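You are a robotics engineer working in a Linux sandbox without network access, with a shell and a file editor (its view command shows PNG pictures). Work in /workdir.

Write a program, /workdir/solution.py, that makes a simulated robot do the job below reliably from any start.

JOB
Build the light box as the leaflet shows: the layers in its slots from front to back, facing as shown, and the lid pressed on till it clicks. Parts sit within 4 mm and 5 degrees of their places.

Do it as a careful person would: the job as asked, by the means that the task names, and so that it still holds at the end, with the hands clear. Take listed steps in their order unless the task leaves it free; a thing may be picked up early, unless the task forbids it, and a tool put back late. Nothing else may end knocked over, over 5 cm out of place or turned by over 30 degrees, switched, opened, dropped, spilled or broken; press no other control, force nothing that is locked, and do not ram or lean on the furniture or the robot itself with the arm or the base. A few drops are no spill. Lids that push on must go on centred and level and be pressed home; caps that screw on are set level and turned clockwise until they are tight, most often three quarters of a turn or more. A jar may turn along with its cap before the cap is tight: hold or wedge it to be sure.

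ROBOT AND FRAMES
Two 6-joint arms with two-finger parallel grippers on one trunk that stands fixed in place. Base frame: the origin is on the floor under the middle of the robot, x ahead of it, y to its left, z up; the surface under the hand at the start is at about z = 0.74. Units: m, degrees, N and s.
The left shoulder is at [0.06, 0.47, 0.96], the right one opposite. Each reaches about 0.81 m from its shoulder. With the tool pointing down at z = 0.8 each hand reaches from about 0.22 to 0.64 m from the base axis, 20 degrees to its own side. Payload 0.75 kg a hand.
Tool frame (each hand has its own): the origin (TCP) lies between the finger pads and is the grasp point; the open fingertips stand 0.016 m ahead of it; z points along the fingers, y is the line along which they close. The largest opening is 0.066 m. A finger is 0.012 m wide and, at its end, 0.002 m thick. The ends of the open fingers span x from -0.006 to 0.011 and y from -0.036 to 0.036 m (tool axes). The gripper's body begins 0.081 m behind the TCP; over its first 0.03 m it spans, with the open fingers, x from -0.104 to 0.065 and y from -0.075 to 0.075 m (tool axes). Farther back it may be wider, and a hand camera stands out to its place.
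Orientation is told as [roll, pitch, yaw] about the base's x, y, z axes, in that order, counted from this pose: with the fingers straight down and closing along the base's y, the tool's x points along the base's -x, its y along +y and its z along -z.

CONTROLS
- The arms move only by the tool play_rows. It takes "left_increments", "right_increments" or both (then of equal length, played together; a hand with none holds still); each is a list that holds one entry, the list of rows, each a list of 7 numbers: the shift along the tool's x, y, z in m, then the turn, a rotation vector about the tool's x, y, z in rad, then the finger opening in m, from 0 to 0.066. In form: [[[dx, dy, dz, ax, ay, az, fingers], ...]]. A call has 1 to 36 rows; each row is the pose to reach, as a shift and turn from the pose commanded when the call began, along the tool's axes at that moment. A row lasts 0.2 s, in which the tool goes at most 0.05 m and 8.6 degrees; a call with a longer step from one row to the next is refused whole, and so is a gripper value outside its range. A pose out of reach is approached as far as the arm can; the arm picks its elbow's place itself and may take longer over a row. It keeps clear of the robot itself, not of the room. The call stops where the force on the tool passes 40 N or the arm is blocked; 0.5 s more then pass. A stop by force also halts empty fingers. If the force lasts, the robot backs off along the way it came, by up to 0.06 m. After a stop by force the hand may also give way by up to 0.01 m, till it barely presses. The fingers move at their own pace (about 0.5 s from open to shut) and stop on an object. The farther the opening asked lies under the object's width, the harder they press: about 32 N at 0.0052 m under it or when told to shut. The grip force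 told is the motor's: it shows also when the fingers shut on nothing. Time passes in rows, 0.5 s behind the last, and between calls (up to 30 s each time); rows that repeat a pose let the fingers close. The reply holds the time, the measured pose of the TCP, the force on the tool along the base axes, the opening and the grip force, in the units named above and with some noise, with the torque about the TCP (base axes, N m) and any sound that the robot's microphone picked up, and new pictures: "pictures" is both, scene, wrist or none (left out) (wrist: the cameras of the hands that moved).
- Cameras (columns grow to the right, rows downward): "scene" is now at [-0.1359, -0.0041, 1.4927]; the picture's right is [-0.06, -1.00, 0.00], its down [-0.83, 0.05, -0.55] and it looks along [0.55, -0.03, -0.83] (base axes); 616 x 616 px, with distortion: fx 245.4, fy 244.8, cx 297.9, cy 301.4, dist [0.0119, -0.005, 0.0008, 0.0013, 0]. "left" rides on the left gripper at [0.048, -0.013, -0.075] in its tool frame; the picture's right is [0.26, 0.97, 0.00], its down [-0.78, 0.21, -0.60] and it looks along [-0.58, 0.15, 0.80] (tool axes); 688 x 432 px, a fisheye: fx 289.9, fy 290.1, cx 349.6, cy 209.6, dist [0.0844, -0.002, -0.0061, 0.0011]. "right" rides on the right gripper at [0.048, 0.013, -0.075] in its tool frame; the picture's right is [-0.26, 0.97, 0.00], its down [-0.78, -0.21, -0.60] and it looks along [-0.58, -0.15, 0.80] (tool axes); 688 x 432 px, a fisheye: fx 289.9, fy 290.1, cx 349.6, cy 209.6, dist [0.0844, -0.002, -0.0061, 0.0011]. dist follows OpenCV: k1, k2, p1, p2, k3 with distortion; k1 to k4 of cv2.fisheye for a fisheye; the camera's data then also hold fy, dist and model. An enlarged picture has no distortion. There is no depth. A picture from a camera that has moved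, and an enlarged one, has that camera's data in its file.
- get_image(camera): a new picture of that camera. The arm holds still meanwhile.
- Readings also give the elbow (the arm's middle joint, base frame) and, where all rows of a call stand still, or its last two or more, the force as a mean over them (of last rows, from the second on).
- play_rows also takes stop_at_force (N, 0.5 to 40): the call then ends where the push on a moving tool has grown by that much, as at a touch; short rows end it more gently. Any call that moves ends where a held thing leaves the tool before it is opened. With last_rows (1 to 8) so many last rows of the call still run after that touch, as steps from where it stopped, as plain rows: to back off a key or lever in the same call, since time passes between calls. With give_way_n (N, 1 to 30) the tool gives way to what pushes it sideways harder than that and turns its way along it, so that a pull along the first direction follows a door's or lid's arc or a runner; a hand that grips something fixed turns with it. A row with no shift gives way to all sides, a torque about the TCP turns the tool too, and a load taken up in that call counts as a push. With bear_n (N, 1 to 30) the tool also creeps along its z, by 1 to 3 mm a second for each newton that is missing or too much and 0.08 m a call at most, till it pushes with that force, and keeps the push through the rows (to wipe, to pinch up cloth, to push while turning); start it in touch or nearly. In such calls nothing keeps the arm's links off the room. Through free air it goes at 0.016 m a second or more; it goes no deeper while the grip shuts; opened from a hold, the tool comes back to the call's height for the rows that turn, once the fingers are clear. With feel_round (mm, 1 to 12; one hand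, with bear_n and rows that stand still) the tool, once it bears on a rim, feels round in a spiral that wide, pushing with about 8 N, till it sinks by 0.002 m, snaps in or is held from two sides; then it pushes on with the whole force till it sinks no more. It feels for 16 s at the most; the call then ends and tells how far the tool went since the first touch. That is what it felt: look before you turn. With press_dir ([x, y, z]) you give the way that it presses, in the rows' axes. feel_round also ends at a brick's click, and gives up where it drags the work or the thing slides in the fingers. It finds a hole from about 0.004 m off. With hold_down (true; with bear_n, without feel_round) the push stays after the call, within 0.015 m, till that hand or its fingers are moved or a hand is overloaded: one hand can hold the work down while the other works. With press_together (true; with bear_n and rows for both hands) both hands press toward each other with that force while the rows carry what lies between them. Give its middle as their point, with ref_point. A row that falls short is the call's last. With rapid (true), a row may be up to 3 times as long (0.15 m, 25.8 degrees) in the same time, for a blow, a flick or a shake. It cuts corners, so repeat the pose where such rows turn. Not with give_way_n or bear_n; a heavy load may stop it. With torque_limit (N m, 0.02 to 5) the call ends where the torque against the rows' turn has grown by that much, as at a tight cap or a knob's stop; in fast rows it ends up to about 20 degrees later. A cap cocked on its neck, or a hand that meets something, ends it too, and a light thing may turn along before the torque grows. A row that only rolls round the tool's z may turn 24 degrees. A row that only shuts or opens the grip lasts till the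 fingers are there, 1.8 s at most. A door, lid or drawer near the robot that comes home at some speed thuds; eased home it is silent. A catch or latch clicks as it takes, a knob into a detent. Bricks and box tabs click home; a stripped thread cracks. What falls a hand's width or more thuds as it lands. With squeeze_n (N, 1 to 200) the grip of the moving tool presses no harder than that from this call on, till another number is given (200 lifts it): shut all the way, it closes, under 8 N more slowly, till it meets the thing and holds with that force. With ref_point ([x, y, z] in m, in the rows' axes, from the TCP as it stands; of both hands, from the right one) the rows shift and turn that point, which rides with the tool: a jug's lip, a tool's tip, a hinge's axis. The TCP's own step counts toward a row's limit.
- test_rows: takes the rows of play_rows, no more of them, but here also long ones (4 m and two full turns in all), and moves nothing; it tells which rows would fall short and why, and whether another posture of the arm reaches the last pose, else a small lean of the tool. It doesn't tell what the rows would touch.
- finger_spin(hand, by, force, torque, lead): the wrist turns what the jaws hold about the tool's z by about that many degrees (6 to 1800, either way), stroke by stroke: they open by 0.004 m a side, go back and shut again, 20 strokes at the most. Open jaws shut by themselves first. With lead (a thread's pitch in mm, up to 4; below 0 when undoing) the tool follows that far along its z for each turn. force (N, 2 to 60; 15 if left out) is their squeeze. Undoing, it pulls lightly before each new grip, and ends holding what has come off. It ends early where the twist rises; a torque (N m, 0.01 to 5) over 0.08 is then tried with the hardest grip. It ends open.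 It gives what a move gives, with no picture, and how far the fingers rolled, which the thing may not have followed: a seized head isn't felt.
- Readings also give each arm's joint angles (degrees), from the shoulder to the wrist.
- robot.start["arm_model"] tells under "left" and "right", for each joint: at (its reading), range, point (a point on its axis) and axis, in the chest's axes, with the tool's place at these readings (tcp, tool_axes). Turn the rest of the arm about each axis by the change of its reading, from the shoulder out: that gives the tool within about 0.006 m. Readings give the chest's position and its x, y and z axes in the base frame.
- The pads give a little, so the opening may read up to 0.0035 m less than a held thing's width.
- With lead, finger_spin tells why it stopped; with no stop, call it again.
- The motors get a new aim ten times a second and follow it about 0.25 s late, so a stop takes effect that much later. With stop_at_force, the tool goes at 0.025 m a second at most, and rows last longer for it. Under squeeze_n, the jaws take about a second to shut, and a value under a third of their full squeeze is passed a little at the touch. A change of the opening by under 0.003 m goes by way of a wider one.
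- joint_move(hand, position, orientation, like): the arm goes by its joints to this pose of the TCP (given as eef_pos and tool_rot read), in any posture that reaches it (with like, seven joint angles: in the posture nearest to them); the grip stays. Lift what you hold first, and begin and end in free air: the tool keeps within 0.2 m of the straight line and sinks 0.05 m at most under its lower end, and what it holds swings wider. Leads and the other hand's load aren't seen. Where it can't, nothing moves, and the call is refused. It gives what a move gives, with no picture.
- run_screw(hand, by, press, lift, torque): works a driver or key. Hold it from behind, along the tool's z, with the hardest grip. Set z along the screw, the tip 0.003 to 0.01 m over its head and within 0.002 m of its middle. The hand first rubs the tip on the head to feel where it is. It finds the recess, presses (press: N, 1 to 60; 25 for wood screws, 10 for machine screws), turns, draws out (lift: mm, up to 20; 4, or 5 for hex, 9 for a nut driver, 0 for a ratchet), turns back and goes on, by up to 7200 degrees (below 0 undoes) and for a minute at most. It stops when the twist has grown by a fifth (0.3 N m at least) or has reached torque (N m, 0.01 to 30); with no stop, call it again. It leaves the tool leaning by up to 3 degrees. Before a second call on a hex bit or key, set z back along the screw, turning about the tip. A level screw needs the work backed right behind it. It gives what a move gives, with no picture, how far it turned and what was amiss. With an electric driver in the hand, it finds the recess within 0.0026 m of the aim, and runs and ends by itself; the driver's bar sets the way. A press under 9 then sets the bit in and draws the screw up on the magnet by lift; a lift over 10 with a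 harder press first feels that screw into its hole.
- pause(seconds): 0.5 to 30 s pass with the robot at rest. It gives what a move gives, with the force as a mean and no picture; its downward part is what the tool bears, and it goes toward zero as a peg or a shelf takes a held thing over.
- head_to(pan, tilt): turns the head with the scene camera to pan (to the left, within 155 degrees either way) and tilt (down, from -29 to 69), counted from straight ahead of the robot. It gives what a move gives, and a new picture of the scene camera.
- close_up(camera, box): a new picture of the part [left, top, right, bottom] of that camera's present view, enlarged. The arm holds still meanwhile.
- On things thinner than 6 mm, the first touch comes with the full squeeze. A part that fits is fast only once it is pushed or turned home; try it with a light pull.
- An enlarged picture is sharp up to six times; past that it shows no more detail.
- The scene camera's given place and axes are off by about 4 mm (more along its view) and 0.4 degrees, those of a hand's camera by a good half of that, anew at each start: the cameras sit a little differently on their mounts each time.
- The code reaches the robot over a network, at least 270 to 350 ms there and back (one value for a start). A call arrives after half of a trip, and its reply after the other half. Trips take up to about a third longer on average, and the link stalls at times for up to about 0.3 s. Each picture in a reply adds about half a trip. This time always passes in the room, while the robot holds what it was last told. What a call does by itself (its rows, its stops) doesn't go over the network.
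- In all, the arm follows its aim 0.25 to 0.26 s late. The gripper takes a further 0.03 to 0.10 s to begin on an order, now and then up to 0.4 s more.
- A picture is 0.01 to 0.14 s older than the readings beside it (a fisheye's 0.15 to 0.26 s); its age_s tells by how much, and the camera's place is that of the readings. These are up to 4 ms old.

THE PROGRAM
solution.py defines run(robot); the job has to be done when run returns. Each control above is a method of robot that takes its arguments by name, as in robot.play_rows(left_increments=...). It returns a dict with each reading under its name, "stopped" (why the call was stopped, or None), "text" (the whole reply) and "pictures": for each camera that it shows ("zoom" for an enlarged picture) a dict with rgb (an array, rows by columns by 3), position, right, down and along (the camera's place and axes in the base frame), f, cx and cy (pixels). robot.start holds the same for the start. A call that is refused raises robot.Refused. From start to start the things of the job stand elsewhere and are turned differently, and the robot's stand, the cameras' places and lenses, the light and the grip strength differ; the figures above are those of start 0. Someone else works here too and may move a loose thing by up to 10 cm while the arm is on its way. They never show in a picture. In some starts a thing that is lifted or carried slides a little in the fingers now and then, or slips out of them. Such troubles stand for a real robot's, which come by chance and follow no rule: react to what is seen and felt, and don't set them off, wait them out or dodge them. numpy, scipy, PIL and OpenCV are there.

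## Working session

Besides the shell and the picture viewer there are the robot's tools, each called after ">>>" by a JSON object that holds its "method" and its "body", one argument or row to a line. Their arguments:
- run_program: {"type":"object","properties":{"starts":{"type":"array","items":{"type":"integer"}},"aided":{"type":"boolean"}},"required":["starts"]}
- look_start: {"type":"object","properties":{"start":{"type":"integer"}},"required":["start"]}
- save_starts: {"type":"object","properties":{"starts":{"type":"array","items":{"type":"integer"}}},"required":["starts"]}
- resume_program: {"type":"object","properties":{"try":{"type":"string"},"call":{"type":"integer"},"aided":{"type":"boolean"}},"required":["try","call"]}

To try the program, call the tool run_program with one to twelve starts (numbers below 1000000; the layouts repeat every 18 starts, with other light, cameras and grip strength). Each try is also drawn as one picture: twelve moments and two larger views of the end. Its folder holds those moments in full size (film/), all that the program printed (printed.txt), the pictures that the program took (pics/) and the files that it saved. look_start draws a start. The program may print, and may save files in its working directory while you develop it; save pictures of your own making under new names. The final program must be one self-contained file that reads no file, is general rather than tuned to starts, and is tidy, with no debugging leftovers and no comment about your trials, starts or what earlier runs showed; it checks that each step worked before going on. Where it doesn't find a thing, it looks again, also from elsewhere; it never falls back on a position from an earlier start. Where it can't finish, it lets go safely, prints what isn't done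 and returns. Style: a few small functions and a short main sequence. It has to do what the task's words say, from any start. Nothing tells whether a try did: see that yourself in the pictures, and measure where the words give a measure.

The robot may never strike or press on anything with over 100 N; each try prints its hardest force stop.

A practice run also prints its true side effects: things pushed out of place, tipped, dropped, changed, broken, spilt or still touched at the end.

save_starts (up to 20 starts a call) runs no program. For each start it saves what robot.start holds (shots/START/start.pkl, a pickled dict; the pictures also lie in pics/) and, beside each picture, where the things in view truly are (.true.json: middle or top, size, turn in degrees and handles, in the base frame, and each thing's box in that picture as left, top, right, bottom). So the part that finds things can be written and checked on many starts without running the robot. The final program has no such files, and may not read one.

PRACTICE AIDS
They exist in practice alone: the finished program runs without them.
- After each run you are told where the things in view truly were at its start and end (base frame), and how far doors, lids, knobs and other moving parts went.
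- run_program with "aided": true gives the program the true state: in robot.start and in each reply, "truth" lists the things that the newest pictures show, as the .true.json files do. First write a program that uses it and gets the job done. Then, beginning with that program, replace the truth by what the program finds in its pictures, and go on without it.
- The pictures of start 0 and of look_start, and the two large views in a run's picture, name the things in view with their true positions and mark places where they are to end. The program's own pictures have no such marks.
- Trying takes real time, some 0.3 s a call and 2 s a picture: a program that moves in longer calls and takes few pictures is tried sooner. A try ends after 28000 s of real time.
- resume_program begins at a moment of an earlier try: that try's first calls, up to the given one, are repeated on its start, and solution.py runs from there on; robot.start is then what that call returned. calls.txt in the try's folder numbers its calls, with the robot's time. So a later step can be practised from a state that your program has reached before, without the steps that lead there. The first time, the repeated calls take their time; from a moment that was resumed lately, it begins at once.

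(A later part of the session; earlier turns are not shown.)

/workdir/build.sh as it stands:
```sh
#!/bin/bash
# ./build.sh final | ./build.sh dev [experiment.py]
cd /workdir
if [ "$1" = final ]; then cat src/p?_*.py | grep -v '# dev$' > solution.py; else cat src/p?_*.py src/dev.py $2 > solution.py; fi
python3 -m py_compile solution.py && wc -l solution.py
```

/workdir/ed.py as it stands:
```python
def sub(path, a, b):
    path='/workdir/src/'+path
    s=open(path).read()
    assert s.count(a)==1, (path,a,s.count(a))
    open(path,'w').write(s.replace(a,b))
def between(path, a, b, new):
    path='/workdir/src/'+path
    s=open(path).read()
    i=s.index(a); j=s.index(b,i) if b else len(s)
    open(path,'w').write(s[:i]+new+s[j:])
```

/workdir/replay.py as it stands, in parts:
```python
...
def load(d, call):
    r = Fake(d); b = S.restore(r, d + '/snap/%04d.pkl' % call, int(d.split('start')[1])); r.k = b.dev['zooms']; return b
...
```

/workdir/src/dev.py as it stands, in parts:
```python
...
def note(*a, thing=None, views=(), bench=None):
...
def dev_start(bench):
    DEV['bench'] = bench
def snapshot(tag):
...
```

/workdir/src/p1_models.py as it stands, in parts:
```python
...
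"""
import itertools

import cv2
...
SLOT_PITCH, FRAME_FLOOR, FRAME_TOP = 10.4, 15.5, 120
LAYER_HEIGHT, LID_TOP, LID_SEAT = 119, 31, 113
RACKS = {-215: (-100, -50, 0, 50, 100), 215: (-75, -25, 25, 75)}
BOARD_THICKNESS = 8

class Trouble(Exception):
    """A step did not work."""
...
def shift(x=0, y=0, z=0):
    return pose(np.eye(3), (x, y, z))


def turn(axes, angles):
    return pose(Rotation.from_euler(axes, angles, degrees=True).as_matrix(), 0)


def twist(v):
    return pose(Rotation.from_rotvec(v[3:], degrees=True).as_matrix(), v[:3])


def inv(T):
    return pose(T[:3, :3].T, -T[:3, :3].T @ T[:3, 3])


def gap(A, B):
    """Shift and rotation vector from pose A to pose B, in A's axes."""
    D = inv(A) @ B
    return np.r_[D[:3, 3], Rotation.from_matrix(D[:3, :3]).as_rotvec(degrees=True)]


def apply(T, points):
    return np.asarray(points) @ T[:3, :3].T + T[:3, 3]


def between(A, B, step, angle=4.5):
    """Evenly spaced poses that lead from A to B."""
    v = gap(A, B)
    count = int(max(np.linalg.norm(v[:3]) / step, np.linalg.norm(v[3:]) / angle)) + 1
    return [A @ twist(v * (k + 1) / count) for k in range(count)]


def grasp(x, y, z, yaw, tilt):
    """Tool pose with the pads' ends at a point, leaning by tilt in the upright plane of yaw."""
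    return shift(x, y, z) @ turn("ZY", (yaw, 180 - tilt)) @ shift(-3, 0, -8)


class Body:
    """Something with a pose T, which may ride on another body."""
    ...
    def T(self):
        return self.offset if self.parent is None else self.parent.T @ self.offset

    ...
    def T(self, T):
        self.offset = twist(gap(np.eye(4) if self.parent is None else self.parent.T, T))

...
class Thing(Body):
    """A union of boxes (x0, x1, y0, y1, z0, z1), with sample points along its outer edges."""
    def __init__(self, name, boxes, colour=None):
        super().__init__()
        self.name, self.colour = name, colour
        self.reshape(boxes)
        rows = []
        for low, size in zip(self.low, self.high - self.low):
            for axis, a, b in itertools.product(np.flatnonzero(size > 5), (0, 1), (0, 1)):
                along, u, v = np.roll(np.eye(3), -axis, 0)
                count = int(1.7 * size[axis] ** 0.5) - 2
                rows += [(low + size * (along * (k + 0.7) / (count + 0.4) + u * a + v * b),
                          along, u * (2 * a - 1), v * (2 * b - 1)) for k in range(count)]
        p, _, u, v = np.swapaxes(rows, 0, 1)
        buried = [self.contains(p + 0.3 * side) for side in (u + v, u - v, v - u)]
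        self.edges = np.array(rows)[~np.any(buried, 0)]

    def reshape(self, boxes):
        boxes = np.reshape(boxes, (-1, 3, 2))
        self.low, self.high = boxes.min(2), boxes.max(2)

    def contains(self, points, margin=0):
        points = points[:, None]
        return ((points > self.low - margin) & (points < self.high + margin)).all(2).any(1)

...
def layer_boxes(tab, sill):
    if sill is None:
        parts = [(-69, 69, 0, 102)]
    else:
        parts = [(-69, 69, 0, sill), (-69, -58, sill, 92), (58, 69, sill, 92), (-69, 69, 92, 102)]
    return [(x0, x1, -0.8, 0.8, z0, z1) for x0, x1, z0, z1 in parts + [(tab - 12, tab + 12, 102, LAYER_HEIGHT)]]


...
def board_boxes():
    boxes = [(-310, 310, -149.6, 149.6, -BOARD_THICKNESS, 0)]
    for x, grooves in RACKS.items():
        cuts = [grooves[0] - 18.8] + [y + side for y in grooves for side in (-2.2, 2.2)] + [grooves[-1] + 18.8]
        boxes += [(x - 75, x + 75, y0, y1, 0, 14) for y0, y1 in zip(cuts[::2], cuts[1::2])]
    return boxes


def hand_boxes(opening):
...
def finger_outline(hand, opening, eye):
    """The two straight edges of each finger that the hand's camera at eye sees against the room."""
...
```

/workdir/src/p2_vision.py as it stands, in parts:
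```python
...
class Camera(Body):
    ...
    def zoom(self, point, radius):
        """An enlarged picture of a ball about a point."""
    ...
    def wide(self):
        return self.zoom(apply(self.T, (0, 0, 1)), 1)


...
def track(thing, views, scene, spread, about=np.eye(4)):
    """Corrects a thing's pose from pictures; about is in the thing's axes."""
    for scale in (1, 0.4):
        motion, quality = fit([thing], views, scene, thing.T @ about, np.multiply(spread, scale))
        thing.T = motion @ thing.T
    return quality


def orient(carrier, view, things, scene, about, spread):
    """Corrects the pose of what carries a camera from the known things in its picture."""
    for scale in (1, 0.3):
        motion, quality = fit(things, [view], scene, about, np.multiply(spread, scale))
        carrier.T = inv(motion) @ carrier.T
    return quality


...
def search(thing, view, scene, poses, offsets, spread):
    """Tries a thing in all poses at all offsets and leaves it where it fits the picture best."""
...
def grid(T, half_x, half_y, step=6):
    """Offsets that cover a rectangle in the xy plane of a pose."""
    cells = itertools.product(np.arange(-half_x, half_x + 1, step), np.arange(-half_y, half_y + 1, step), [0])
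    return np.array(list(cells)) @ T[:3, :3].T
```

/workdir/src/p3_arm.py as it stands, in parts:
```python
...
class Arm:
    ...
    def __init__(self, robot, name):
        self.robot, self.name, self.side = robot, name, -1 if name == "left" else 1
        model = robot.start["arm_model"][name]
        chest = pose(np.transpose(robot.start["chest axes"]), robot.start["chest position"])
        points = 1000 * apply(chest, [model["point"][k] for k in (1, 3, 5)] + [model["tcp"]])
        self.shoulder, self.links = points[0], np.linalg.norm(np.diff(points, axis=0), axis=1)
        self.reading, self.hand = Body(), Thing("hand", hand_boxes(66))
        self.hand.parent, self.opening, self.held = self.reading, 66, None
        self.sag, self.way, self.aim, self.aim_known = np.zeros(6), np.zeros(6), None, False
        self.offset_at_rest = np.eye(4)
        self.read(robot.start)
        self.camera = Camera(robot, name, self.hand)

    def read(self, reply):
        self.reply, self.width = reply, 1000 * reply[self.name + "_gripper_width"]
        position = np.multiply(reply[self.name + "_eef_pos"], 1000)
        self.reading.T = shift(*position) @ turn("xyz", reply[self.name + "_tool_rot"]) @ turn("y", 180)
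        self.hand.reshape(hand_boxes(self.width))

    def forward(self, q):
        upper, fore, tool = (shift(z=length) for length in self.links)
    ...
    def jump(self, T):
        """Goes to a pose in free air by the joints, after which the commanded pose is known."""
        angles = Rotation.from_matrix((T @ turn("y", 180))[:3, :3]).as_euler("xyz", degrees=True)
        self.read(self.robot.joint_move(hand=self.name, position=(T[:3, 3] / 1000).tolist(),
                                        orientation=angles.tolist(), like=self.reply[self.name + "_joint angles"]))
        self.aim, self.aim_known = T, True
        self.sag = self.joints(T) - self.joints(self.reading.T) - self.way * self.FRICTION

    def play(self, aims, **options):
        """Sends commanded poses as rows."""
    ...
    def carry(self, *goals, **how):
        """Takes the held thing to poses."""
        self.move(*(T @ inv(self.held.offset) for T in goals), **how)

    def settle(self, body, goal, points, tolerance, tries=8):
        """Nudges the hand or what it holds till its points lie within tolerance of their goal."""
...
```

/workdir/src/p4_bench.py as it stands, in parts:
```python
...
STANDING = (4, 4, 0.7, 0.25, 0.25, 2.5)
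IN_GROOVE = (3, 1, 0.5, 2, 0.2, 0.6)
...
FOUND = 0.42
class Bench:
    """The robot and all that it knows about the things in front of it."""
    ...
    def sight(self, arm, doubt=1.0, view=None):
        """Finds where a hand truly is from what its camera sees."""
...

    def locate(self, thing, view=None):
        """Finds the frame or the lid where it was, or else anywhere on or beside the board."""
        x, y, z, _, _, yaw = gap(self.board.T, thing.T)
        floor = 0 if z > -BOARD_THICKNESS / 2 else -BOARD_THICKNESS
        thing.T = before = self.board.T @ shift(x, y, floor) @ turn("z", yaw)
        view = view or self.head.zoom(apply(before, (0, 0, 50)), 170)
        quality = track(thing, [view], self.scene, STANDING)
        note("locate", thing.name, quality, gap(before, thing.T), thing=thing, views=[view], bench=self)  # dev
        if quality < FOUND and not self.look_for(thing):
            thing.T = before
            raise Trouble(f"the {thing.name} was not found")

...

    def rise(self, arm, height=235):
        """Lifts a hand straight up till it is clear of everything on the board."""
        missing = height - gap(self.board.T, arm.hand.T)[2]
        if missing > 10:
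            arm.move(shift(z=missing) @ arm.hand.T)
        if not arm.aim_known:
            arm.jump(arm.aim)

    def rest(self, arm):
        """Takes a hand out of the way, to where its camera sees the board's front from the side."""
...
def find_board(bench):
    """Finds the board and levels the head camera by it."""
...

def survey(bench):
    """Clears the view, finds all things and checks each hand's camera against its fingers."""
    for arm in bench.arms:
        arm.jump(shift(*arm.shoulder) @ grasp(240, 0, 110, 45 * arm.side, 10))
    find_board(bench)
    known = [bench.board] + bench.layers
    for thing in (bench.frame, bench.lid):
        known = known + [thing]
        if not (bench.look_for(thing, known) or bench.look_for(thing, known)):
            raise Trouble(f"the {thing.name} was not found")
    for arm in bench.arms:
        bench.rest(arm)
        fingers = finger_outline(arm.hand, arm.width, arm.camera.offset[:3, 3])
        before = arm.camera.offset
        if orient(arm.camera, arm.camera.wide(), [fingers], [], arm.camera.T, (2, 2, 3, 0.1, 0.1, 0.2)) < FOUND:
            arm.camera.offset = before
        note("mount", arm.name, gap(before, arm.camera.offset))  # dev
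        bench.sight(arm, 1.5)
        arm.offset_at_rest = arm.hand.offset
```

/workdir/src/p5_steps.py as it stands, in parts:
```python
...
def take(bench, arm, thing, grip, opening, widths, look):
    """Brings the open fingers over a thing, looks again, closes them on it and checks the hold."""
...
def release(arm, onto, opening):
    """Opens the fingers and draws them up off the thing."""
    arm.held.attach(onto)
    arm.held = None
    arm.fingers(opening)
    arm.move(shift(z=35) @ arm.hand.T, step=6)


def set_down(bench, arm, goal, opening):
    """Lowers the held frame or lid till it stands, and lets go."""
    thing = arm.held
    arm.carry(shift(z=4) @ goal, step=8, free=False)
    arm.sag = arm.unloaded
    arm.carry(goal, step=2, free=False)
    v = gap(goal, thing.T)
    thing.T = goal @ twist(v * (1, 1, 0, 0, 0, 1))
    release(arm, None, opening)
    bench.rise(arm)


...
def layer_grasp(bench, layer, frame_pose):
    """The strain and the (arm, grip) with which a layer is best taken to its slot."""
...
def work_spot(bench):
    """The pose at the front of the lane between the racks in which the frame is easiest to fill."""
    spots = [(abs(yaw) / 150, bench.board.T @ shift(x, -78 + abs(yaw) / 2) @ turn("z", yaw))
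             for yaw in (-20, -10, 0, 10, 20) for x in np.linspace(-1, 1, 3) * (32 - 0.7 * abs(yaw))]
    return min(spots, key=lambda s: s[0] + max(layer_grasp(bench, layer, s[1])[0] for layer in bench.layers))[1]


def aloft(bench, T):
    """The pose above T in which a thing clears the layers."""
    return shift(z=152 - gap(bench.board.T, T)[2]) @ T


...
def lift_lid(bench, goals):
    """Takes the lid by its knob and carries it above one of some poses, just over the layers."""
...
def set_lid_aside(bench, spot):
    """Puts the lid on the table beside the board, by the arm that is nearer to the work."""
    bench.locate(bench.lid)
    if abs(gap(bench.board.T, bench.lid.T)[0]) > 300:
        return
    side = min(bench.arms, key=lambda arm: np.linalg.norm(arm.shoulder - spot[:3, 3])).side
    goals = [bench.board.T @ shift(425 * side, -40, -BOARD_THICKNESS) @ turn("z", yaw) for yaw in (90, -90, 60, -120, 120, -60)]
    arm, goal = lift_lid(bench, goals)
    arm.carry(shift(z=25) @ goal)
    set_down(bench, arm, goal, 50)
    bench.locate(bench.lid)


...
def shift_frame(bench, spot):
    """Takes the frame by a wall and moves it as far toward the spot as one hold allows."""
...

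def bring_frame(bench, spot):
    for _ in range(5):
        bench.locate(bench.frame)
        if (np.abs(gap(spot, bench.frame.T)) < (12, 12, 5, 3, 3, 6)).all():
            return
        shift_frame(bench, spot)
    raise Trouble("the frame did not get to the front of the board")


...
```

```bash
cd /workdir && python3 - <<'E'
from ed import *
sub('p1_models.py','import itertools\n','import functools\nimport itertools\n')
sub('p1_models.py','BOARD_THICKNESS = 8','BOARD_THICKNESS, RACK_TOP = 8, 14')
sub('p1_models.py','y0, y1, 0, 14)','y0, y1, 0, RACK_TOP)')
sub('p1_models.py','self.name, self.colour = name, colour','self.name, self.colour, self.quality = name, colour, 1.0')
sub('p3_arm.py','''        self.offset_at_rest = np.eye(4)
''','''        self.offset_at_rest, self.heard_click = np.eye(4), False
''')
sub('p3_arm.py','''        self.hand.reshape(hand_boxes(self.width))
''','''        self.hand.reshape(hand_boxes(self.width))
        self.heard_click |= any(sound in reply["text"].partition("heard")[2] for sound in ("snap", "click"))
''')
between('p4_bench.py','    def locate(','    def rise(','''    def standing(self, T):
        """The nearest pose in which a thing stands level on the board or on the table."""
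        x, y, z, _, _, yaw = gap(self.board.T, T)
        return self.board.T @ shift(x, y, 0 if abs(x) < 350 else -BOARD_THICKNESS) @ turn("z", yaw)

    def locate(self, thing, view=None):
        """Finds the frame or the lid where it was, or near there."""
        thing.T = before = self.standing(thing.T)
        middle = apply(before, (0, 0, 50))
        view = view or self.head.zoom(middle, 170)
        quality = track(thing, [view], self.scene, STANDING)
        note("locate", thing.name, quality, gap(before, thing.T), thing=thing, views=[view], bench=self)  # dev
        if quality < 0.88 * thing.quality or np.abs(gap(before, thing.T)).max() > 4:
            tracked = quality, thing.T
            search(thing, self.head.zoom(middle, 250), self.scene,
                   [before @ turn("z", yaw) for yaw in range(-32, 33, 4)], grid(before, 115, 115, 5), STANDING)
            searched = track(thing, [self.head.zoom(apply(thing.T, (0, 0, 50)), 170)], self.scene, STANDING), thing.T
            quality, thing.T = max(tracked, searched, key=lambda result: result[0])
        if quality < FOUND:
            raise Trouble(f"the {thing.name} is not where it was")
        thing.quality = quality

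    def look_for(self, thing, known):
        """Searches the board and the table beside it for the frame or the lid, with one camera after another."""
        areas = [self.standing(self.board.T @ shift(x, 20)) for x in (0, -440, 440)]
        yaws = range(-90, 270 if thing is self.frame else 90, 5)
        for camera in [self.head] + [arm.camera for arm in self.arms]:
            results = [(0.0, thing.T)]
            for area in areas:
                offsets = grid(area, 150, 200)
                if self.frame in known:
                    offsets = offsets[~self.frame.contains(apply(inv(self.frame.T), area[:3, 3] + offsets), 40)]
                view = camera.zoom(apply(area, (0, 0, 40)), 270)
                poses = [area @ turn("z", yaw) for yaw in yaws]
                results.append((search(thing, view, known + [thing], poses, offsets, STANDING), thing.T))
            thing.quality, thing.T = max(results, key=lambda result: result[0])
            if thing.quality > FOUND + 0.08:
                return
        raise Trouble(f"the {thing.name} was not found")

''')
between('p4_bench.py','def survey(',None,'''def find_box(bench):
    """Finds the frame and the lid afresh."""
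    known = [bench.board] + bench.layers + [arm.hand for arm in bench.arms]
    if bench.lid.parent is None:
        bench.look_for(bench.frame, known)
        bench.look_for(bench.lid, known + [bench.frame])


def survey(bench):
    """Clears the view, finds all things and checks each hand's camera against its fingers."""
    for arm in bench.arms:
        arm.jump(shift(*arm.shoulder) @ grasp(240, 0, 110, 45 * arm.side, 10))
    find_board(bench)
    find_box(bench)
    for arm in bench.arms:
        bench.rest(arm)
        fingers = finger_outline(arm.hand, arm.width, arm.camera.offset[:3, 3])
        view, before = arm.camera.wide(), arm.camera.offset
        if orient(arm.camera, view, [fingers], [], arm.camera.T, (2, 2, 3, 0.1, 0.1, 0.2)) < FOUND:
            arm.camera.offset = before
        note("mount", arm.name, gap(before, arm.camera.offset))  # dev
        bench.sight(arm, 1.5, view)
        arm.offset_at_rest = arm.hand.offset


''')
sub('p5_steps.py','''    thing.T = goal @ twist(v * (1, 1, 0, 0, 0, 1))
''','''    thing.T, thing.quality = goal @ twist(v * (1, 1, 0, 0, 0, 1)), 1.0
''')
between('p5_steps.py','def bring_frame(',None,'''def make_room(bench):
    """Sets the lid aside and brings the frame to where both arms reach all its slots."""
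    spot = work_spot(bench)
    note("spot", gap(bench.board.T, spot))  # dev
    set_lid_aside(bench, spot)
    for _ in range(5):
        bench.locate(bench.frame)
        if (np.abs(gap(spot, bench.frame.T)) < (14, 14, 5, 3, 3, 7)).all():
            return
        shift_frame(bench, spot)
    raise Trouble("the frame did not get to the front of the board")


# ---------------------------------------------------------------- building

CORNERS = np.array([(-69, 0, 0), (69, 0, 0)])


def two_views(bench, arm, point, doubt):
    """Pictures of a place from the head and from the hand that is not at work."""
    spare, = (other for other in bench.arms if other is not arm)
    views = [camera.zoom(point, 175) for camera in (bench.head, spare.camera)]
    if np.linalg.norm(apply(inv(bench.frame.T), point)[:2]) < 80:
        bench.locate(bench.frame, views[0])
    bench.sight(spare, doubt, views[1])
    return views


def watch(bench, arm, doubt):
    """Measures where the held thing truly hangs."""
    held = arm.held
    views = two_views(bench, arm, apply(bench.standing(held.T), (0, 0, 120)), doubt)
    before = held.offset  # dev
    quality = track(held, views, bench.scene, np.multiply(doubt, (5, 5, 5, 2, 2.5, 2)), inv(held.offset))
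    note("held", held.name, quality, gap(inv(before), inv(held.offset)), "in frame", gap(bench.frame.T, held.T), thing=held, views=views, bench=bench)  # dev
    if quality < FOUND - 0.05:
        raise Trouble(f"the {held.name} is not in the fingers as it was")


def slide_in(bench, arm, seat, depth):
    """Lines the held layer up over a slot, sees that both corners enter it and slides it down."""
    layer = arm.held
    arm.carry(seat.T @ shift(z=depth + 28))
    watch(bench, arm, 1.0)
    for _ in range(4):
        arm.carry(seat.T @ shift(z=depth + 24), seat.T @ shift(z=depth + 9), step=6)
        watch(bench, arm, 0.5)
        arm.settle(layer, seat.T @ shift(z=depth + 6), CORNERS, (1.5, 1.5, 3))
        arm.settle(layer, seat.T @ shift(z=depth + 2), CORNERS, (1.5, 2, 2), tries=4)
        arm.carry(seat.T @ shift(z=depth - 11), step=2.5, free=False)
        watch(bench, arm, 0.5)
        corners = apply(inv(seat.T) @ layer.T, CORNERS)
        note("entered", corners.ravel())  # dev
        if np.abs(corners[:, 1]).max() < 4.5 and corners[:, 2].max() < depth - 4:
            break
        arm.carry(shift(z=25) @ layer.T, step=5)
    else:
        raise Trouble(f"the {layer.name} did not go into its slot")
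    for height in np.arange(4, depth - 5, 22)[::-1]:
        arm.carry(seat.T @ shift(z=height), step=5, free=False)
        note("slide", gap(seat.T, layer.T), arm.reply[arm.name + "_contact_force"])  # dev
    release(arm, seat.parent, 9)
    layer.offset = seat.offset


def lift_layer(bench, layer):
    """Takes a layer by its tab and draws it up out of its groove."""
    def look():
        view = bench.head.zoom(apply(layer.T, (0, 0, 70)), 150)
        quality = track(layer, [view], bench.scene, IN_GROOVE)
        note("look", layer.name, quality, thing=layer, views=[view], bench=bench)  # dev
        if quality < FOUND:
            raise Trouble(f"the {layer.name} is not where it was")

    strain, (arm, grip) = layer_grasp(bench, layer, bench.frame.T)
    note("=== layer", layer.name, arm.name, strain, np.degrees(np.arccos(-grip[2, 2])))  # dev
    take(bench, arm, layer, grip, 26, (0.15, 6), look)
    arm.carry(layer.T @ shift(z=25), step=5, free=False)
    arm.carry(aloft(bench, layer.T))
    return arm


def insert(layer, bench):
    """Puts a layer into its slot and checks the height of its tab."""
    arm = lift_layer(bench, layer)
    slide_in(bench, arm, Body(bench.frame, layer.seat), FRAME_TOP - FRAME_FLOOR)
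    views = two_views(bench, arm, apply(bench.frame.T, (0, 0, 100)), 0.3)
    tab = Thing(layer.name, layer_boxes(layer.tab, None)[1:], layer.colour)
    tab.parent, tab.edges = layer, tab.edges[tab.edges[:, 0, 2] > 103]
    quality = track(tab, views, [thing for thing in bench.scene if thing is not layer], (1, 0.5, 3, 0.1, 0.3, 0.2))
    note("seated", layer.name, quality, gap(np.eye(4), tab.offset), thing=tab, views=views, bench=bench)  # dev
    if quality < FOUND or tab.offset[2, 3] > 2.5:
        raise Trouble(f"the {layer.name} is not seated")


def close_lid(bench):
    """Sets the lid over the frame's rim and presses it down till it clicks."""
    lid, frame = bench.lid, bench.frame
    corners = np.array(list(itertools.product((-80, 80), (-52, 52), [0])))
    for arm in bench.arms:
        bench.rest(arm)
    bench.locate(lid)
    arm, _ = lift_lid(bench, [frame.T @ shift(z=LID_SEAT)])
    watch(bench, arm, 1.0)
    arm.settle(lid, frame.T @ shift(z=FRAME_TOP + 19), corners, (1.5, 1.5, 3))
    arm.heard_click = False
    for _ in range(6):
        arm.settle(lid, frame.T @ shift(z=FRAME_TOP + 5), corners, (1, 1, 2))
        watch(bench, arm, 0.4)
        arm.settle(lid, frame.T @ shift(z=FRAME_TOP + 2), corners, (0.8, 0.8, 1.5))
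        for height in (FRAME_TOP - 2, LID_SEAT, LID_SEAT - 2):
            arm.carry(frame.T @ shift(z=height), step=2, free=False)
        watch(bench, arm, 0.4)
        if apply(inv(frame.T) @ lid.T, corners)[:, 2].max() < FRAME_TOP - 2:
            break
    else:
        raise Trouble("the lid did not go over the frame's rim")
    for force in (24, 30, 30):
        arm.play([arm.aim] * 8, bear_n=force, press_dir=(-arm.hand.T[2, :3]).tolist())
        if arm.heard_click:
            return release(arm, frame, 50)
    raise Trouble("the lid did not click")


def recover(bench):
    """Frees the hands and looks at everything again."""
    if any(arm.held for arm in bench.arms):
        snapshot("stuck")  # dev
        for camera in [bench.head] + [arm.camera for arm in bench.arms]:  # dev
            note("stuck", views=[camera.zoom(bench.board.T[:3, 3], 400)], bench=bench)  # dev
        raise Trouble("holding")
    for arm in bench.arms:
        bench.rest(arm)
    find_box(bench)


def attempt(bench, step):
    """Tries a step a few times and tells whether it worked."""
    for again in range(4):
        try:
            if again and step is not survey:
                recover(bench)
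            step(bench)
            return True
        except (Trouble, bench.robot.Refused) as trouble:
            print("Trouble:", trouble)
    return False


def run(robot):
    bench = Bench(robot)
    dev_start(bench)  # dev
    steps = [("find the parts", survey), ("bring the frame into reach", make_room)]
    steps += [(f"insert the {layer.name}", functools.partial(insert, layer)) for layer in bench.layers]
    steps += [("press the lid on", close_lid)]
    while steps and attempt(bench, steps[0][1]):
        steps.pop(0)
    for arm in bench.arms:
        if not arm.held:
            bench.rest(arm)
    print("Not done: " + ", ".join(name for name, _ in steps) if steps else "The light box is built.")
''')
sub('p5_steps.py','''    set_down(bench, arm, goal, 50)
''','''    set_down(bench, arm, goal, 50)
''')
E
python3 -c "
import pickle; s=pickle.load(open('shots/6/start.pkl','rb')); print([k for k in s])"; ./build.sh dev
cat > chk.py <<'E'
"""Short report of a batch: troubles, sounds, verdict from the last truth (aided)."""
import sys,glob,re
for d in sorted(sum((glob.glob('runs/%s*'%a) for a in sys.argv[1:]),[])):
    print('==',d[5:]); last=''; n=''
    for l in open(d+'/printed.txt'):
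        m=re.match(r'\[\d+\]',l)
        if m: n=m[0]
        if re.search(r'!!|^Trouble|^Not done|Error',l) and l!=last and "['heard: snap']" not in l: print('  ',('' if m else n),l.strip()[:210]); last=l
E
```

```text
['stopped', 'text', 'clock', 'left_eef_pos', 'left_tool_rot', 'left_contact_force', 'left_torque', 'left_gripper_width', 'left_grip_force', 'left_joint angles', 'left_elbow', 'right_eef_pos', 'right_tool_rot', 'right_contact_force', 'right_torque', 'right_gripper_width', 'right_grip_force', 'right_joint angles', 'right_elbow', 'chest position', 'chest axes', 'head pan, tilt', 'pictures', 'arm_model']
1062 solution.py
```

>>> {"method": "run_program", "body": {
  "starts": [54,55,56,57,58,61,63,65,66,69,70,71],
  "aided": true
}}

```text
start 54: the program ran to its end; ended at 86 s after 41 calls; force stops 0; side effects: none; picture: runs/012_start54/film.png
truly, at the start (base frame, m): oak light box frame middle [0.546, -0.027, 0.808], turned -100.0 degrees; clear front pane middle [0.426, 0.177, 0.807], turned -88.0 degrees; black card layer middle [0.512, -0.251, 0.807], turned -88.0 degrees; blue card layer middle [0.526, 0.18, 0.807], turned -88.0 degrees; purple card layer middle [0.412, -0.253, 0.807], turned -88.0 degrees; pink card layer middle [0.326, 0.175, 0.807], turned -88.0 degrees; orange card layer middle [0.476, 0.179, 0.807], turned -88.0 degrees; yellow card layer middle [0.462, -0.252, 0.807], turned -88.0 degrees; white diffuser sheet middle [0.362, -0.255, 0.807], turned -88.0 degrees; green lamp panel middle [0.375, 0.176, 0.808], turned -88.0 degrees; oak light box lid middle [0.331, -0.034, 0.773], turned -79.0 degrees; card layer board middle [0.43, -0.038, 0.751], turned -88.0 degrees
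truly, at the end (base frame, m): oak light box frame middle [0.546, -0.027, 0.808], turned -100.0 degrees; clear front pane middle [0.426, 0.177, 0.807], turned -88.0 degrees; black card layer middle [0.512, -0.251, 0.807], turned -88.0 degrees; blue card layer middle [0.526, 0.18, 0.807], turned -88.0 degrees; purple card layer middle [0.412, -0.253, 0.807], turned -88.0 degrees; pink card layer middle [0.326, 0.175, 0.807], turned -88.0 degrees; orange card layer middle [0.476, 0.179, 0.807], turned -88.0 degrees; yellow card layer middle [0.462, -0.252, 0.807], turned -88.0 degrees; white diffuser sheet middle [0.362, -0.255, 0.807], turned -88.0 degrees; green lamp panel middle [0.375, 0.176, 0.808], turned -88.0 degrees; oak light box lid middle [0.331, -0.034, 0.773], turned -79.0 degrees

start 55: the program ran to its end; ended at 632 s after 395 calls; force stops 0; side effects: none; picture: runs/012_start55/film.png
truly, at the start (base frame, m): oak light box frame middle [0.492, 0.11, 0.808], turned -90.0 degrees; clear front pane middle [0.432, 0.325, 0.807], turned -90.0 degrees; black card layer middle [0.506, -0.105, 0.807], turned -90.0 degrees; blue card layer middle [0.532, 0.325, 0.807], turned -90.0 degrees; purple card layer middle [0.407, -0.105, 0.807], turned -90.0 degrees; pink card layer middle [0.332, 0.325, 0.807], turned -90.0 degrees; orange card layer middle [0.482, 0.325, 0.807], turned -90.0 degrees; yellow card layer middle [0.456, -0.105, 0.807], turned -90.0 degrees; white diffuser sheet middle [0.356, -0.105, 0.807], turned -90.0 degrees; green lamp panel middle [0.38, 0.325, 0.808], turned -90.0 degrees; oak light box lid middle [0.343, 0.11, 0.773], turned -90.0 degrees; card layer board middle [0.43, 0.11, 0.751], turned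 -90.0 degrees; light box leaflet middle [0.741, 0.102, 0.873], turned -79.0 degrees
truly, at the end (base frame, m): oak light box frame middle [0.352, 0.08, 0.808], turned -89.0 degrees; clear front pane middle [0.31, 0.08, 0.823], turned -89.0 degrees; black card layer middle [0.321, 0.079, 0.823], turned -89.0 degrees; blue card layer middle [0.331, 0.079, 0.823], turned -89.0 degrees; purple card layer middle [0.341, 0.079, 0.823], turned -89.0 degrees; pink card layer middle [0.351, 0.079, 0.823], turned -89.0 degrees; orange card layer middle [0.362, 0.079, 0.823], turned -89.0 degrees; yellow card layer middle [0.372, 0.08, 0.823], turned -89.0 degrees; white diffuser sheet middle [0.382, 0.08, 0.823], turned -89.0 degrees; green lamp panel middle [0.392, 0.079, 0.823], turned -89.0 degrees; oak light box lid middle [0.352, 0.08, 0.886], turned -89.0 degrees

start 56: the program ran to its end; ended at 266 s after 171 calls; force stops 0; side effects: none; picture: runs/012_start56/film.png
truly, at the start (base frame, m): oak light box frame middle [0.544, 0.096, 0.808], turned -68.0 degrees; clear front pane middle [0.431, 0.325, 0.807], turned -90.0 degrees; black card layer middle [0.506, -0.105, 0.807], turned -90.0 degrees; blue card layer middle [0.532, 0.325, 0.807], turned -90.0 degrees; purple card layer middle [0.407, -0.105, 0.807], turned -90.0 degrees; pink card layer middle [0.332, 0.325, 0.807], turned -90.0 degrees; orange card layer middle [0.482, 0.325, 0.807], turned -90.0 degrees; yellow card layer middle [0.456, -0.105, 0.807], turned -90.0 degrees; white diffuser sheet middle [0.356, -0.105, 0.807], turned -90.0 degrees; green lamp panel middle [0.38, 0.325, 0.808], turned -90.0 degrees; oak light box lid middle [0.343, 0.11, 0.773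], turned -90.0 degrees; card layer board middle [0.43, 0.11, 0.751], turned -90.0 degrees; short card divider middle [0.545, -0.878, 0.768], turned -90.0 degrees; divider stand middle [0.57, -0.878, 0.75], turned -90.0 degrees; long card divider middle [0.595, -0.878, 0.768], turned -90.0 degrees; orange balm pot middle [0.695, -0.813, 0.755], turned -90.0 degrees
truly, at the end (base frame, m): oak light box frame middle [0.358, 0.079, 0.808], turned -90.0 degrees; clear front pane middle [0.316, 0.078, 0.823], turned -90.0 degrees; black card layer middle [0.326, 0.079, 0.823], turned -90.0 degrees; blue card layer middle [0.34, 0.073, 0.892], turned -93.0 degrees; purple card layer middle [0.407, -0.105, 0.807], turned -90.0 degrees; pink card layer middle [0.332, 0.325, 0.807], turned -90.0 degrees; orange card layer middle [0.482, 0.325, 0.807], turned -90.0 degrees; yellow card layer middle [0.457, -0.105, 0.807], turned -90.0 degrees; white diffuser sheet middle [0.357, -0.105, 0.807], turned -90.0 degrees; green lamp panel middle [0.381, 0.325, 0.808], turned -90.0 degrees; oak light box lid middle [0.378, 0.536, 0.765], turned 1.0 degrees; card layer board middle [0.43, 0.11, 0.751], turned -90.0 degrees

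start 57: the program ran to its end; ended at 705 s after 448 calls; force stops 0; side effects: none; picture: runs/012_start57/film.png
truly, at the start (base frame, m): oak light box frame middle [0.52, -0.028, 0.808], turned -131.0 degrees; clear front pane middle [0.431, 0.175, 0.807], turned -90.0 degrees; black card layer middle [0.507, -0.255, 0.807], turned -90.0 degrees; blue card layer middle [0.532, 0.175, 0.807], turned -90.0 degrees; purple card layer middle [0.407, -0.255, 0.807], turned -90.0 degrees; pink card layer middle [0.332, 0.175, 0.807], turned -90.0 degrees; orange card layer middle [0.482, 0.175, 0.807], turned -90.0 degrees; yellow card layer middle [0.457, -0.255, 0.807], turned -90.0 degrees; white diffuser sheet middle [0.357, -0.255, 0.807], turned -90.0 degrees; green lamp panel middle [0.38, 0.175, 0.808], turned -90.0 degrees; oak light box lid middle [0.343, -0.04, 0.773], turned -90.0 degrees; card layer board middle [0.43, -0.04, 0.751], turned -90.0 degrees
truly, at the end (base frame, m): oak light box frame middle [0.355, -0.007, 0.808], turned -89.0 degrees; clear front pane middle [0.314, -0.008, 0.823], turned -89.0 degrees; black card layer middle [0.324, -0.007, 0.823], turned -89.0 degrees; blue card layer middle [0.335, -0.007, 0.823], turned -89.0 degrees; purple card layer middle [0.345, -0.006, 0.823], turned -89.0 degrees; pink card layer middle [0.355, -0.007, 0.823], turned -89.0 degrees; orange card layer middle [0.365, -0.007, 0.823], turned -89.0 degrees; yellow card layer middle [0.376, -0.007, 0.823], turned -89.0 degrees; white diffuser sheet middle [0.386, -0.007, 0.823], turned -89.0 degrees; green lamp panel middle [0.395, -0.006, 0.823], turned -89.0 degrees; oak light box lid middle [0.355, -0.007, 0.886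], turned -89.0 degrees

start 58: the program ran to its end; ended at 724 s after 462 calls; force stops 1, the hardest at 40 N; side effects: none; picture: runs/012_start58/film.png
truly, at the start (base frame, m): oak light box frame middle [0.537, -0.035, 0.808], turned 96.0 degrees; clear front pane middle [0.431, 0.175, 0.807], turned -90.0 degrees; black card layer middle [0.506, -0.255, 0.807], turned -90.0 degrees; blue card layer middle [0.532, 0.175, 0.807], turned -90.0 degrees; purple card layer middle [0.407, -0.255, 0.807], turned -90.0 degrees; pink card layer middle [0.332, 0.175, 0.807], turned -90.0 degrees; orange card layer middle [0.482, 0.175, 0.807], turned -90.0 degrees; yellow card layer middle [0.456, -0.255, 0.807], turned -90.0 degrees; white diffuser sheet middle [0.356, -0.255, 0.807], turned -90.0 degrees; green lamp panel middle [0.38, 0.175, 0.808], turned -90.0 degrees; oak light box lid middle [0.352, -0.052, 0.773], turned 125.0 degrees; card layer board middle [0.43, -0.04, 0.751], turned -90.0 degrees; light box leaflet middle [0.73, -0.151, 0.873], turned -91.0 degrees
truly, at the end (base frame, m): oak light box frame middle [0.352, -0.066, 0.808], turned -78.0 degrees; clear front pane middle [0.312, -0.076, 0.823], turned -78.0 degrees; black card layer middle [0.321, -0.073, 0.823], turned -78.0 degrees; blue card layer middle [0.332, -0.07, 0.823], turned -78.0 degrees; purple card layer middle [0.341, -0.068, 0.823], turned -78.0 degrees; pink card layer middle [0.352, -0.067, 0.823], turned -78.0 degrees; orange card layer middle [0.362, -0.064, 0.823], turned -78.0 degrees; yellow card layer middle [0.372, -0.062, 0.823], turned -78.0 degrees; white diffuser sheet middle [0.382, -0.06, 0.823], turned -78.0 degrees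; green lamp panel middle [0.391, -0.058, 0.823], turned -78.0 degrees; oak light box lid middle [0.352, -0.066, 0.886], turned 102.0 degrees

start 61: the program ran to its end; ended at 665 s after 439 calls; force stops 0; side effects: none; picture: runs/012_start61/film.png
truly, at the start (base frame, m): oak light box frame middle [0.572, 0.066, 0.808], turned 97.0 degrees; clear front pane middle [0.481, 0.275, 0.807], turned -90.0 degrees; black card layer middle [0.556, -0.155, 0.807], turned -90.0 degrees; blue card layer middle [0.582, 0.275, 0.807], turned -90.0 degrees; purple card layer middle [0.457, -0.155, 0.807], turned -90.0 degrees; pink card layer middle [0.382, 0.275, 0.807], turned -90.0 degrees; orange card layer middle [0.532, 0.275, 0.807], turned -90.0 degrees; yellow card layer middle [0.506, -0.155, 0.807], turned -90.0 degrees; white diffuser sheet middle [0.407, -0.155, 0.807], turned -90.0 degrees; green lamp panel middle [0.43, 0.275, 0.808], turned -90.0 degrees; oak light box lid middle [0.393, 0.06, 0.773], turned -90.0 degrees; card layer board middle [0.48, 0.06, 0.751], turned -90.0 degrees
truly, at the end (base frame, m): oak light box frame middle [0.411, 0.059, 0.808], turned -89.0 degrees; clear front pane middle [0.369, 0.058, 0.823], turned -89.0 degrees; black card layer middle [0.38, 0.06, 0.823], turned -89.0 degrees; blue card layer middle [0.39, 0.058, 0.823], turned -89.0 degrees; purple card layer middle [0.4, 0.06, 0.823], turned -89.0 degrees; pink card layer middle [0.411, 0.059, 0.823], turned -89.0 degrees; orange card layer middle [0.421, 0.059, 0.823], turned -89.0 degrees; yellow card layer middle [0.432, 0.06, 0.823], turned -89.0 degrees; white diffuser sheet middle [0.441, 0.061, 0.823], turned -89.0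 degrees; green lamp panel middle [0.451, 0.059, 0.823], turned -89.0 degrees; oak light box lid middle [0.411, 0.059, 0.886], turned -90.0 degrees

start 63: the program ran to its end; ended at 612 s after 404 calls; force stops 0; side effects: none; picture: runs/012_start63/film.png
truly, at the start (base frame, m): oak light box frame middle [0.492, 0.06, 0.808], turned -90.0 degrees; clear front pane middle [0.432, 0.275, 0.807], turned -90.0 degrees; black card layer middle [0.506, -0.155, 0.807], turned -90.0 degrees; blue card layer middle [0.532, 0.275, 0.807], turned -90.0 degrees; purple card layer middle [0.407, -0.155, 0.807], turned -90.0 degrees; pink card layer middle [0.332, 0.275, 0.807], turned -90.0 degrees; orange card layer middle [0.482, 0.275, 0.807], turned -90.0 degrees; yellow card layer middle [0.456, -0.155, 0.807], turned -90.0 degrees; white diffuser sheet middle [0.356, -0.155, 0.807], turned -90.0 degrees; green lamp panel middle [0.38, 0.275, 0.808], turned -90.0 degrees; oak light box lid middle [0.343, 0.06, 0.773], turned -90.0 degrees; card layer board middle [0.43, 0.06, 0.751], turned -90.0 degrees
truly, at the end (base frame, m): oak light box frame middle [0.355, 0.017, 0.808], turned -89.0 degrees; clear front pane middle [0.314, 0.017, 0.823], turned -89.0 degrees; black card layer middle [0.324, 0.018, 0.823], turned -89.0 degrees; blue card layer middle [0.335, 0.018, 0.823], turned -89.0 degrees; purple card layer middle [0.344, 0.018, 0.823], turned -89.0 degrees; pink card layer middle [0.354, 0.018, 0.823], turned -89.0 degrees; orange card layer middle [0.365, 0.017, 0.823], turned -89.0 degrees; yellow card layer middle [0.375, 0.018, 0.823], turned -89.0 degrees; white diffuser sheet middle [0.385, 0.018, 0.823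], turned -89.0 degrees; green lamp panel middle [0.396, 0.019, 0.823], turned -89.0 degrees; oak light box lid middle [0.355, 0.017, 0.886], turned -90.0 degrees

start 65: the program ran to its end; ended at 596 s after 403 calls; force stops 0; side effects: none; picture: runs/012_start65/film.png
truly, at the start (base frame, m): oak light box frame middle [0.542, 0.11, 0.808], turned -90.0 degrees; clear front pane middle [0.482, 0.325, 0.807], turned -90.0 degrees; black card layer middle [0.556, -0.105, 0.807], turned -90.0 degrees; blue card layer middle [0.582, 0.325, 0.807], turned -90.0 degrees; purple card layer middle [0.457, -0.105, 0.807], turned -90.0 degrees; pink card layer middle [0.382, 0.325, 0.807], turned -90.0 degrees; orange card layer middle [0.532, 0.325, 0.807], turned -90.0 degrees; yellow card layer middle [0.506, -0.105, 0.807], turned -90.0 degrees; white diffuser sheet middle [0.406, -0.105, 0.807], turned -90.0 degrees; green lamp panel middle [0.43, 0.325, 0.808], turned -90.0 degrees; oak light box lid middle [0.393, 0.11, 0.773], turned -90.0 degrees; card layer board middle [0.48, 0.11, 0.751], turned -90.0 degrees
truly, at the end (base frame, m): oak light box frame middle [0.411, 0.091, 0.808], turned -99.0 degrees; clear front pane middle [0.37, 0.098, 0.823], turned -99.0 degrees; black card layer middle [0.38, 0.096, 0.823], turned -100.0 degrees; blue card layer middle [0.391, 0.095, 0.823], turned -100.0 degrees; purple card layer middle [0.401, 0.094, 0.823], turned -100.0 degrees; pink card layer middle [0.41, 0.091, 0.823], turned -99.0 degrees; orange card layer middle [0.421, 0.09, 0.823], turned -99.0 degrees; white diffuser sheet middle [0.442, 0.086, 0.823], turned -99.0 degrees; green lamp panel middle [0.451,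 0.084, 0.823], turned -100.0 degrees; oak light box lid middle [0.411, 0.091, 0.886], turned -99.0 degrees

start 66: the program ran to its end; ended at 651 s after 396 calls; force stops 0; side effects: none; picture: runs/012_start66/film.png
truly, at the start (base frame, m): oak light box frame middle [0.524, 0.083, 0.808], turned 1.0 degrees; clear front pane middle [0.431, 0.275, 0.807], turned -90.0 degrees; black card layer middle [0.506, -0.155, 0.807], turned -90.0 degrees; blue card layer middle [0.532, 0.275, 0.807], turned -90.0 degrees; purple card layer middle [0.407, -0.155, 0.807], turned -90.0 degrees; pink card layer middle [0.332, 0.275, 0.807], turned -90.0 degrees; orange card layer middle [0.482, 0.275, 0.807], turned -90.0 degrees; yellow card layer middle [0.456, -0.155, 0.807], turned -90.0 degrees; white diffuser sheet middle [0.356, -0.155, 0.807], turned -90.0 degrees; green lamp panel middle [0.38, 0.275, 0.808], turned -90.0 degrees; oak light box lid middle [0.343, 0.06, 0.773], turned -90.0 degrees; card layer board middle [0.43, 0.06, 0.751], turned -90.0 degrees
truly, at the end (base frame, m): oak light box frame middle [0.35, 0.032, 0.808], turned -89.0 degrees; clear front pane middle [0.308, 0.032, 0.823], turned -89.0 degrees; black card layer middle [0.319, 0.032, 0.823], turned -89.0 degrees; blue card layer middle [0.329, 0.031, 0.823], turned -89.0 degrees; purple card layer middle [0.339, 0.033, 0.823], turned -89.0 degrees; pink card layer middle [0.349, 0.033, 0.823], turned -89.0 degrees; orange card layer middle [0.359, 0.032, 0.823], turned -88.0 degrees; yellow card layer middle [0.37, 0.033, 0.823], turned -88.0 degrees; white diffuser sheet middle [0.38, 0.033, 0.823], turned -88.0 degrees; green lamp panel middle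 [0.39, 0.033, 0.823], turned -89.0 degrees; oak light box lid middle [0.35, 0.032, 0.886], turned -89.0 degrees

start 69: the program ran to its end; ended at 606 s after 396 calls; force stops 0; side effects: none; picture: runs/012_start69/film.png
truly, at the start (base frame, m): oak light box frame middle [0.492, 0.06, 0.808], turned -90.0 degrees; clear front pane middle [0.432, 0.275, 0.807], turned -90.0 degrees; black card layer middle [0.506, -0.155, 0.807], turned -90.0 degrees; blue card layer middle [0.532, 0.275, 0.807], turned -90.0 degrees; purple card layer middle [0.407, -0.155, 0.807], turned -90.0 degrees; pink card layer middle [0.332, 0.275, 0.807], turned -90.0 degrees; orange card layer middle [0.482, 0.275, 0.807], turned -90.0 degrees; yellow card layer middle [0.456, -0.155, 0.807], turned -90.0 degrees; white diffuser sheet middle [0.356, -0.155, 0.807], turned -90.0 degrees; green lamp panel middle [0.38, 0.275, 0.808], turned -90.0 degrees; oak light box lid middle [0.343, 0.06, 0.773], turned -90.0 degrees; card layer board middle [0.43, 0.06, 0.751], turned -90.0 degrees; light box leaflet middle [0.729, -0.025, 0.873], turned -85.0 degrees
truly, at the end (base frame, m): oak light box frame middle [0.356, 0.029, 0.808], turned -90.0 degrees; clear front pane middle [0.314, 0.03, 0.823], turned -90.0 degrees; black card layer middle [0.325, 0.028, 0.823], turned -89.0 degrees; blue card layer middle [0.335, 0.029, 0.823], turned -89.0 degrees; purple card layer middle [0.345, 0.03, 0.823], turned -90.0 degrees; pink card layer middle [0.356, 0.028, 0.823], turned -90.0 degrees; orange card layer middle [0.366, 0.029, 0.823], turned -90.0 degrees; yellow card layer middle [0.376, 0.03, 0.823], turned -89.0 degrees; white diffuser sheet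 middle [0.387, 0.029, 0.823], turned -89.0 degrees; green lamp panel middle [0.397, 0.03, 0.823], turned -89.0 degrees; oak light box lid middle [0.356, 0.029, 0.886], turned -90.0 degrees

start 70: the program ran to its end; ended at 610 s after 400 calls; force stops 1, the hardest at 40 N; side effects: light lid is still touched; picture: runs/012_start70/film.png
truly, at the start (base frame, m): oak light box frame middle [0.542, 0.06, 0.808], turned -90.0 degrees; clear front pane middle [0.482, 0.275, 0.807], turned -90.0 degrees; black card layer middle [0.556, -0.155, 0.807], turned -90.0 degrees; blue card layer middle [0.582, 0.275, 0.807], turned -90.0 degrees; purple card layer middle [0.457, -0.155, 0.807], turned -90.0 degrees; pink card layer middle [0.382, 0.275, 0.807], turned -90.0 degrees; orange card layer middle [0.532, 0.275, 0.807], turned -90.0 degrees; yellow card layer middle [0.506, -0.155, 0.807], turned -90.0 degrees; white diffuser sheet middle [0.406, -0.155, 0.807], turned -90.0 degrees; green lamp panel middle [0.43, 0.275, 0.808], turned -90.0 degrees; oak light box lid middle [0.393, 0.06, 0.773], turned -90.0 degrees; card layer board middle [0.48, 0.06, 0.751], turned -90.0 degrees
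truly, at the end (base frame, m): oak light box frame middle [0.401, 0.06, 0.808], turned -89.0 degrees; clear front pane middle [0.359, 0.059, 0.823], turned -89.0 degrees; black card layer middle [0.37, 0.059, 0.823], turned -89.0 degrees; blue card layer middle [0.38, 0.061, 0.823], turned -89.0 degrees; purple card layer middle [0.391, 0.06, 0.823], turned -89.0 degrees; pink card layer middle [0.401, 0.061, 0.823], turned -89.0 degrees; orange card layer middle [0.411, 0.06, 0.823], turned -89.0 degrees; yellow card layer middle [0.422, 0.061, 0.823], turned -88.0 degrees; white diffuser sheet middle [0.432, 0.061, 0.823], turned -89.0 degrees; green lamp panel middle [0.442, 0.061, 0.823], turned -89.0 degrees; oak light box lid middle [0.382, 0.062, 0.923], turned 90.0 degrees; card layer board middle [0.48, 0.06, 0.751], turned -90.0 degrees; light box leaflet middle [0.794, -0.003, 0.873], turned -81.0 degrees

start 71: the program ran to its end; ended at 652 s after 420 calls; force stops 1, the hardest at 40 N; side effects: none; picture: runs/012_start71/film.png
truly, at the start (base frame, m): oak light box frame middle [0.562, 0.097, 0.808], turned -70.0 degrees; clear front pane middle [0.481, 0.325, 0.807], turned -90.0 degrees; black card layer middle [0.556, -0.105, 0.807], turned -90.0 degrees; blue card layer middle [0.582, 0.325, 0.807], turned -90.0 degrees; purple card layer middle [0.457, -0.105, 0.807], turned -90.0 degrees; pink card layer middle [0.382, 0.325, 0.807], turned -90.0 degrees; orange card layer middle [0.532, 0.325, 0.807], turned -90.0 degrees; yellow card layer middle [0.506, -0.105, 0.807], turned -90.0 degrees; white diffuser sheet middle [0.406, -0.105, 0.807], turned -90.0 degrees; green lamp panel middle [0.43, 0.325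, 0.808], turned -90.0 degrees; oak light box lid middle [0.393, 0.11, 0.773], turned -90.0 degrees; card layer board middle [0.48, 0.11, 0.751], turned -90.0 degrees; short card divider middle [0.595, -0.878, 0.768], turned -90.0 degrees; divider stand middle [0.62, -0.878, 0.75], turned -90.0 degrees; long card divider middle [0.645, -0.878, 0.768], turned -90.0 degrees
truly, at the end (base frame, m): oak light box frame middle [0.417, 0.078, 0.808], turned -97.0 degrees; clear front pane middle [0.375, 0.084, 0.823], turned -97.0 degrees; black card layer middle [0.386, 0.082, 0.823], turned -96.0 degrees; blue card layer middle [0.396, 0.081, 0.823], turned -97.0 degrees; purple card layer middle [0.406, 0.08, 0.823], turned -97.0 degrees; pink card layer middle [0.417, 0.079, 0.823], turned -97.0 degrees; orange card layer middle [0.426, 0.076, 0.823], turned -96.0 degrees; yellow card layer middle [0.437, 0.076, 0.823], turned -96.0 degrees; white diffuser sheet middle [0.447, 0.075, 0.823], turned -96.0 degrees; green lamp panel middle [0.457, 0.074, 0.823], turned -97.0 degrees; oak light box lid middle [0.417, 0.078, 0.886], turned -96.0 degrees
```

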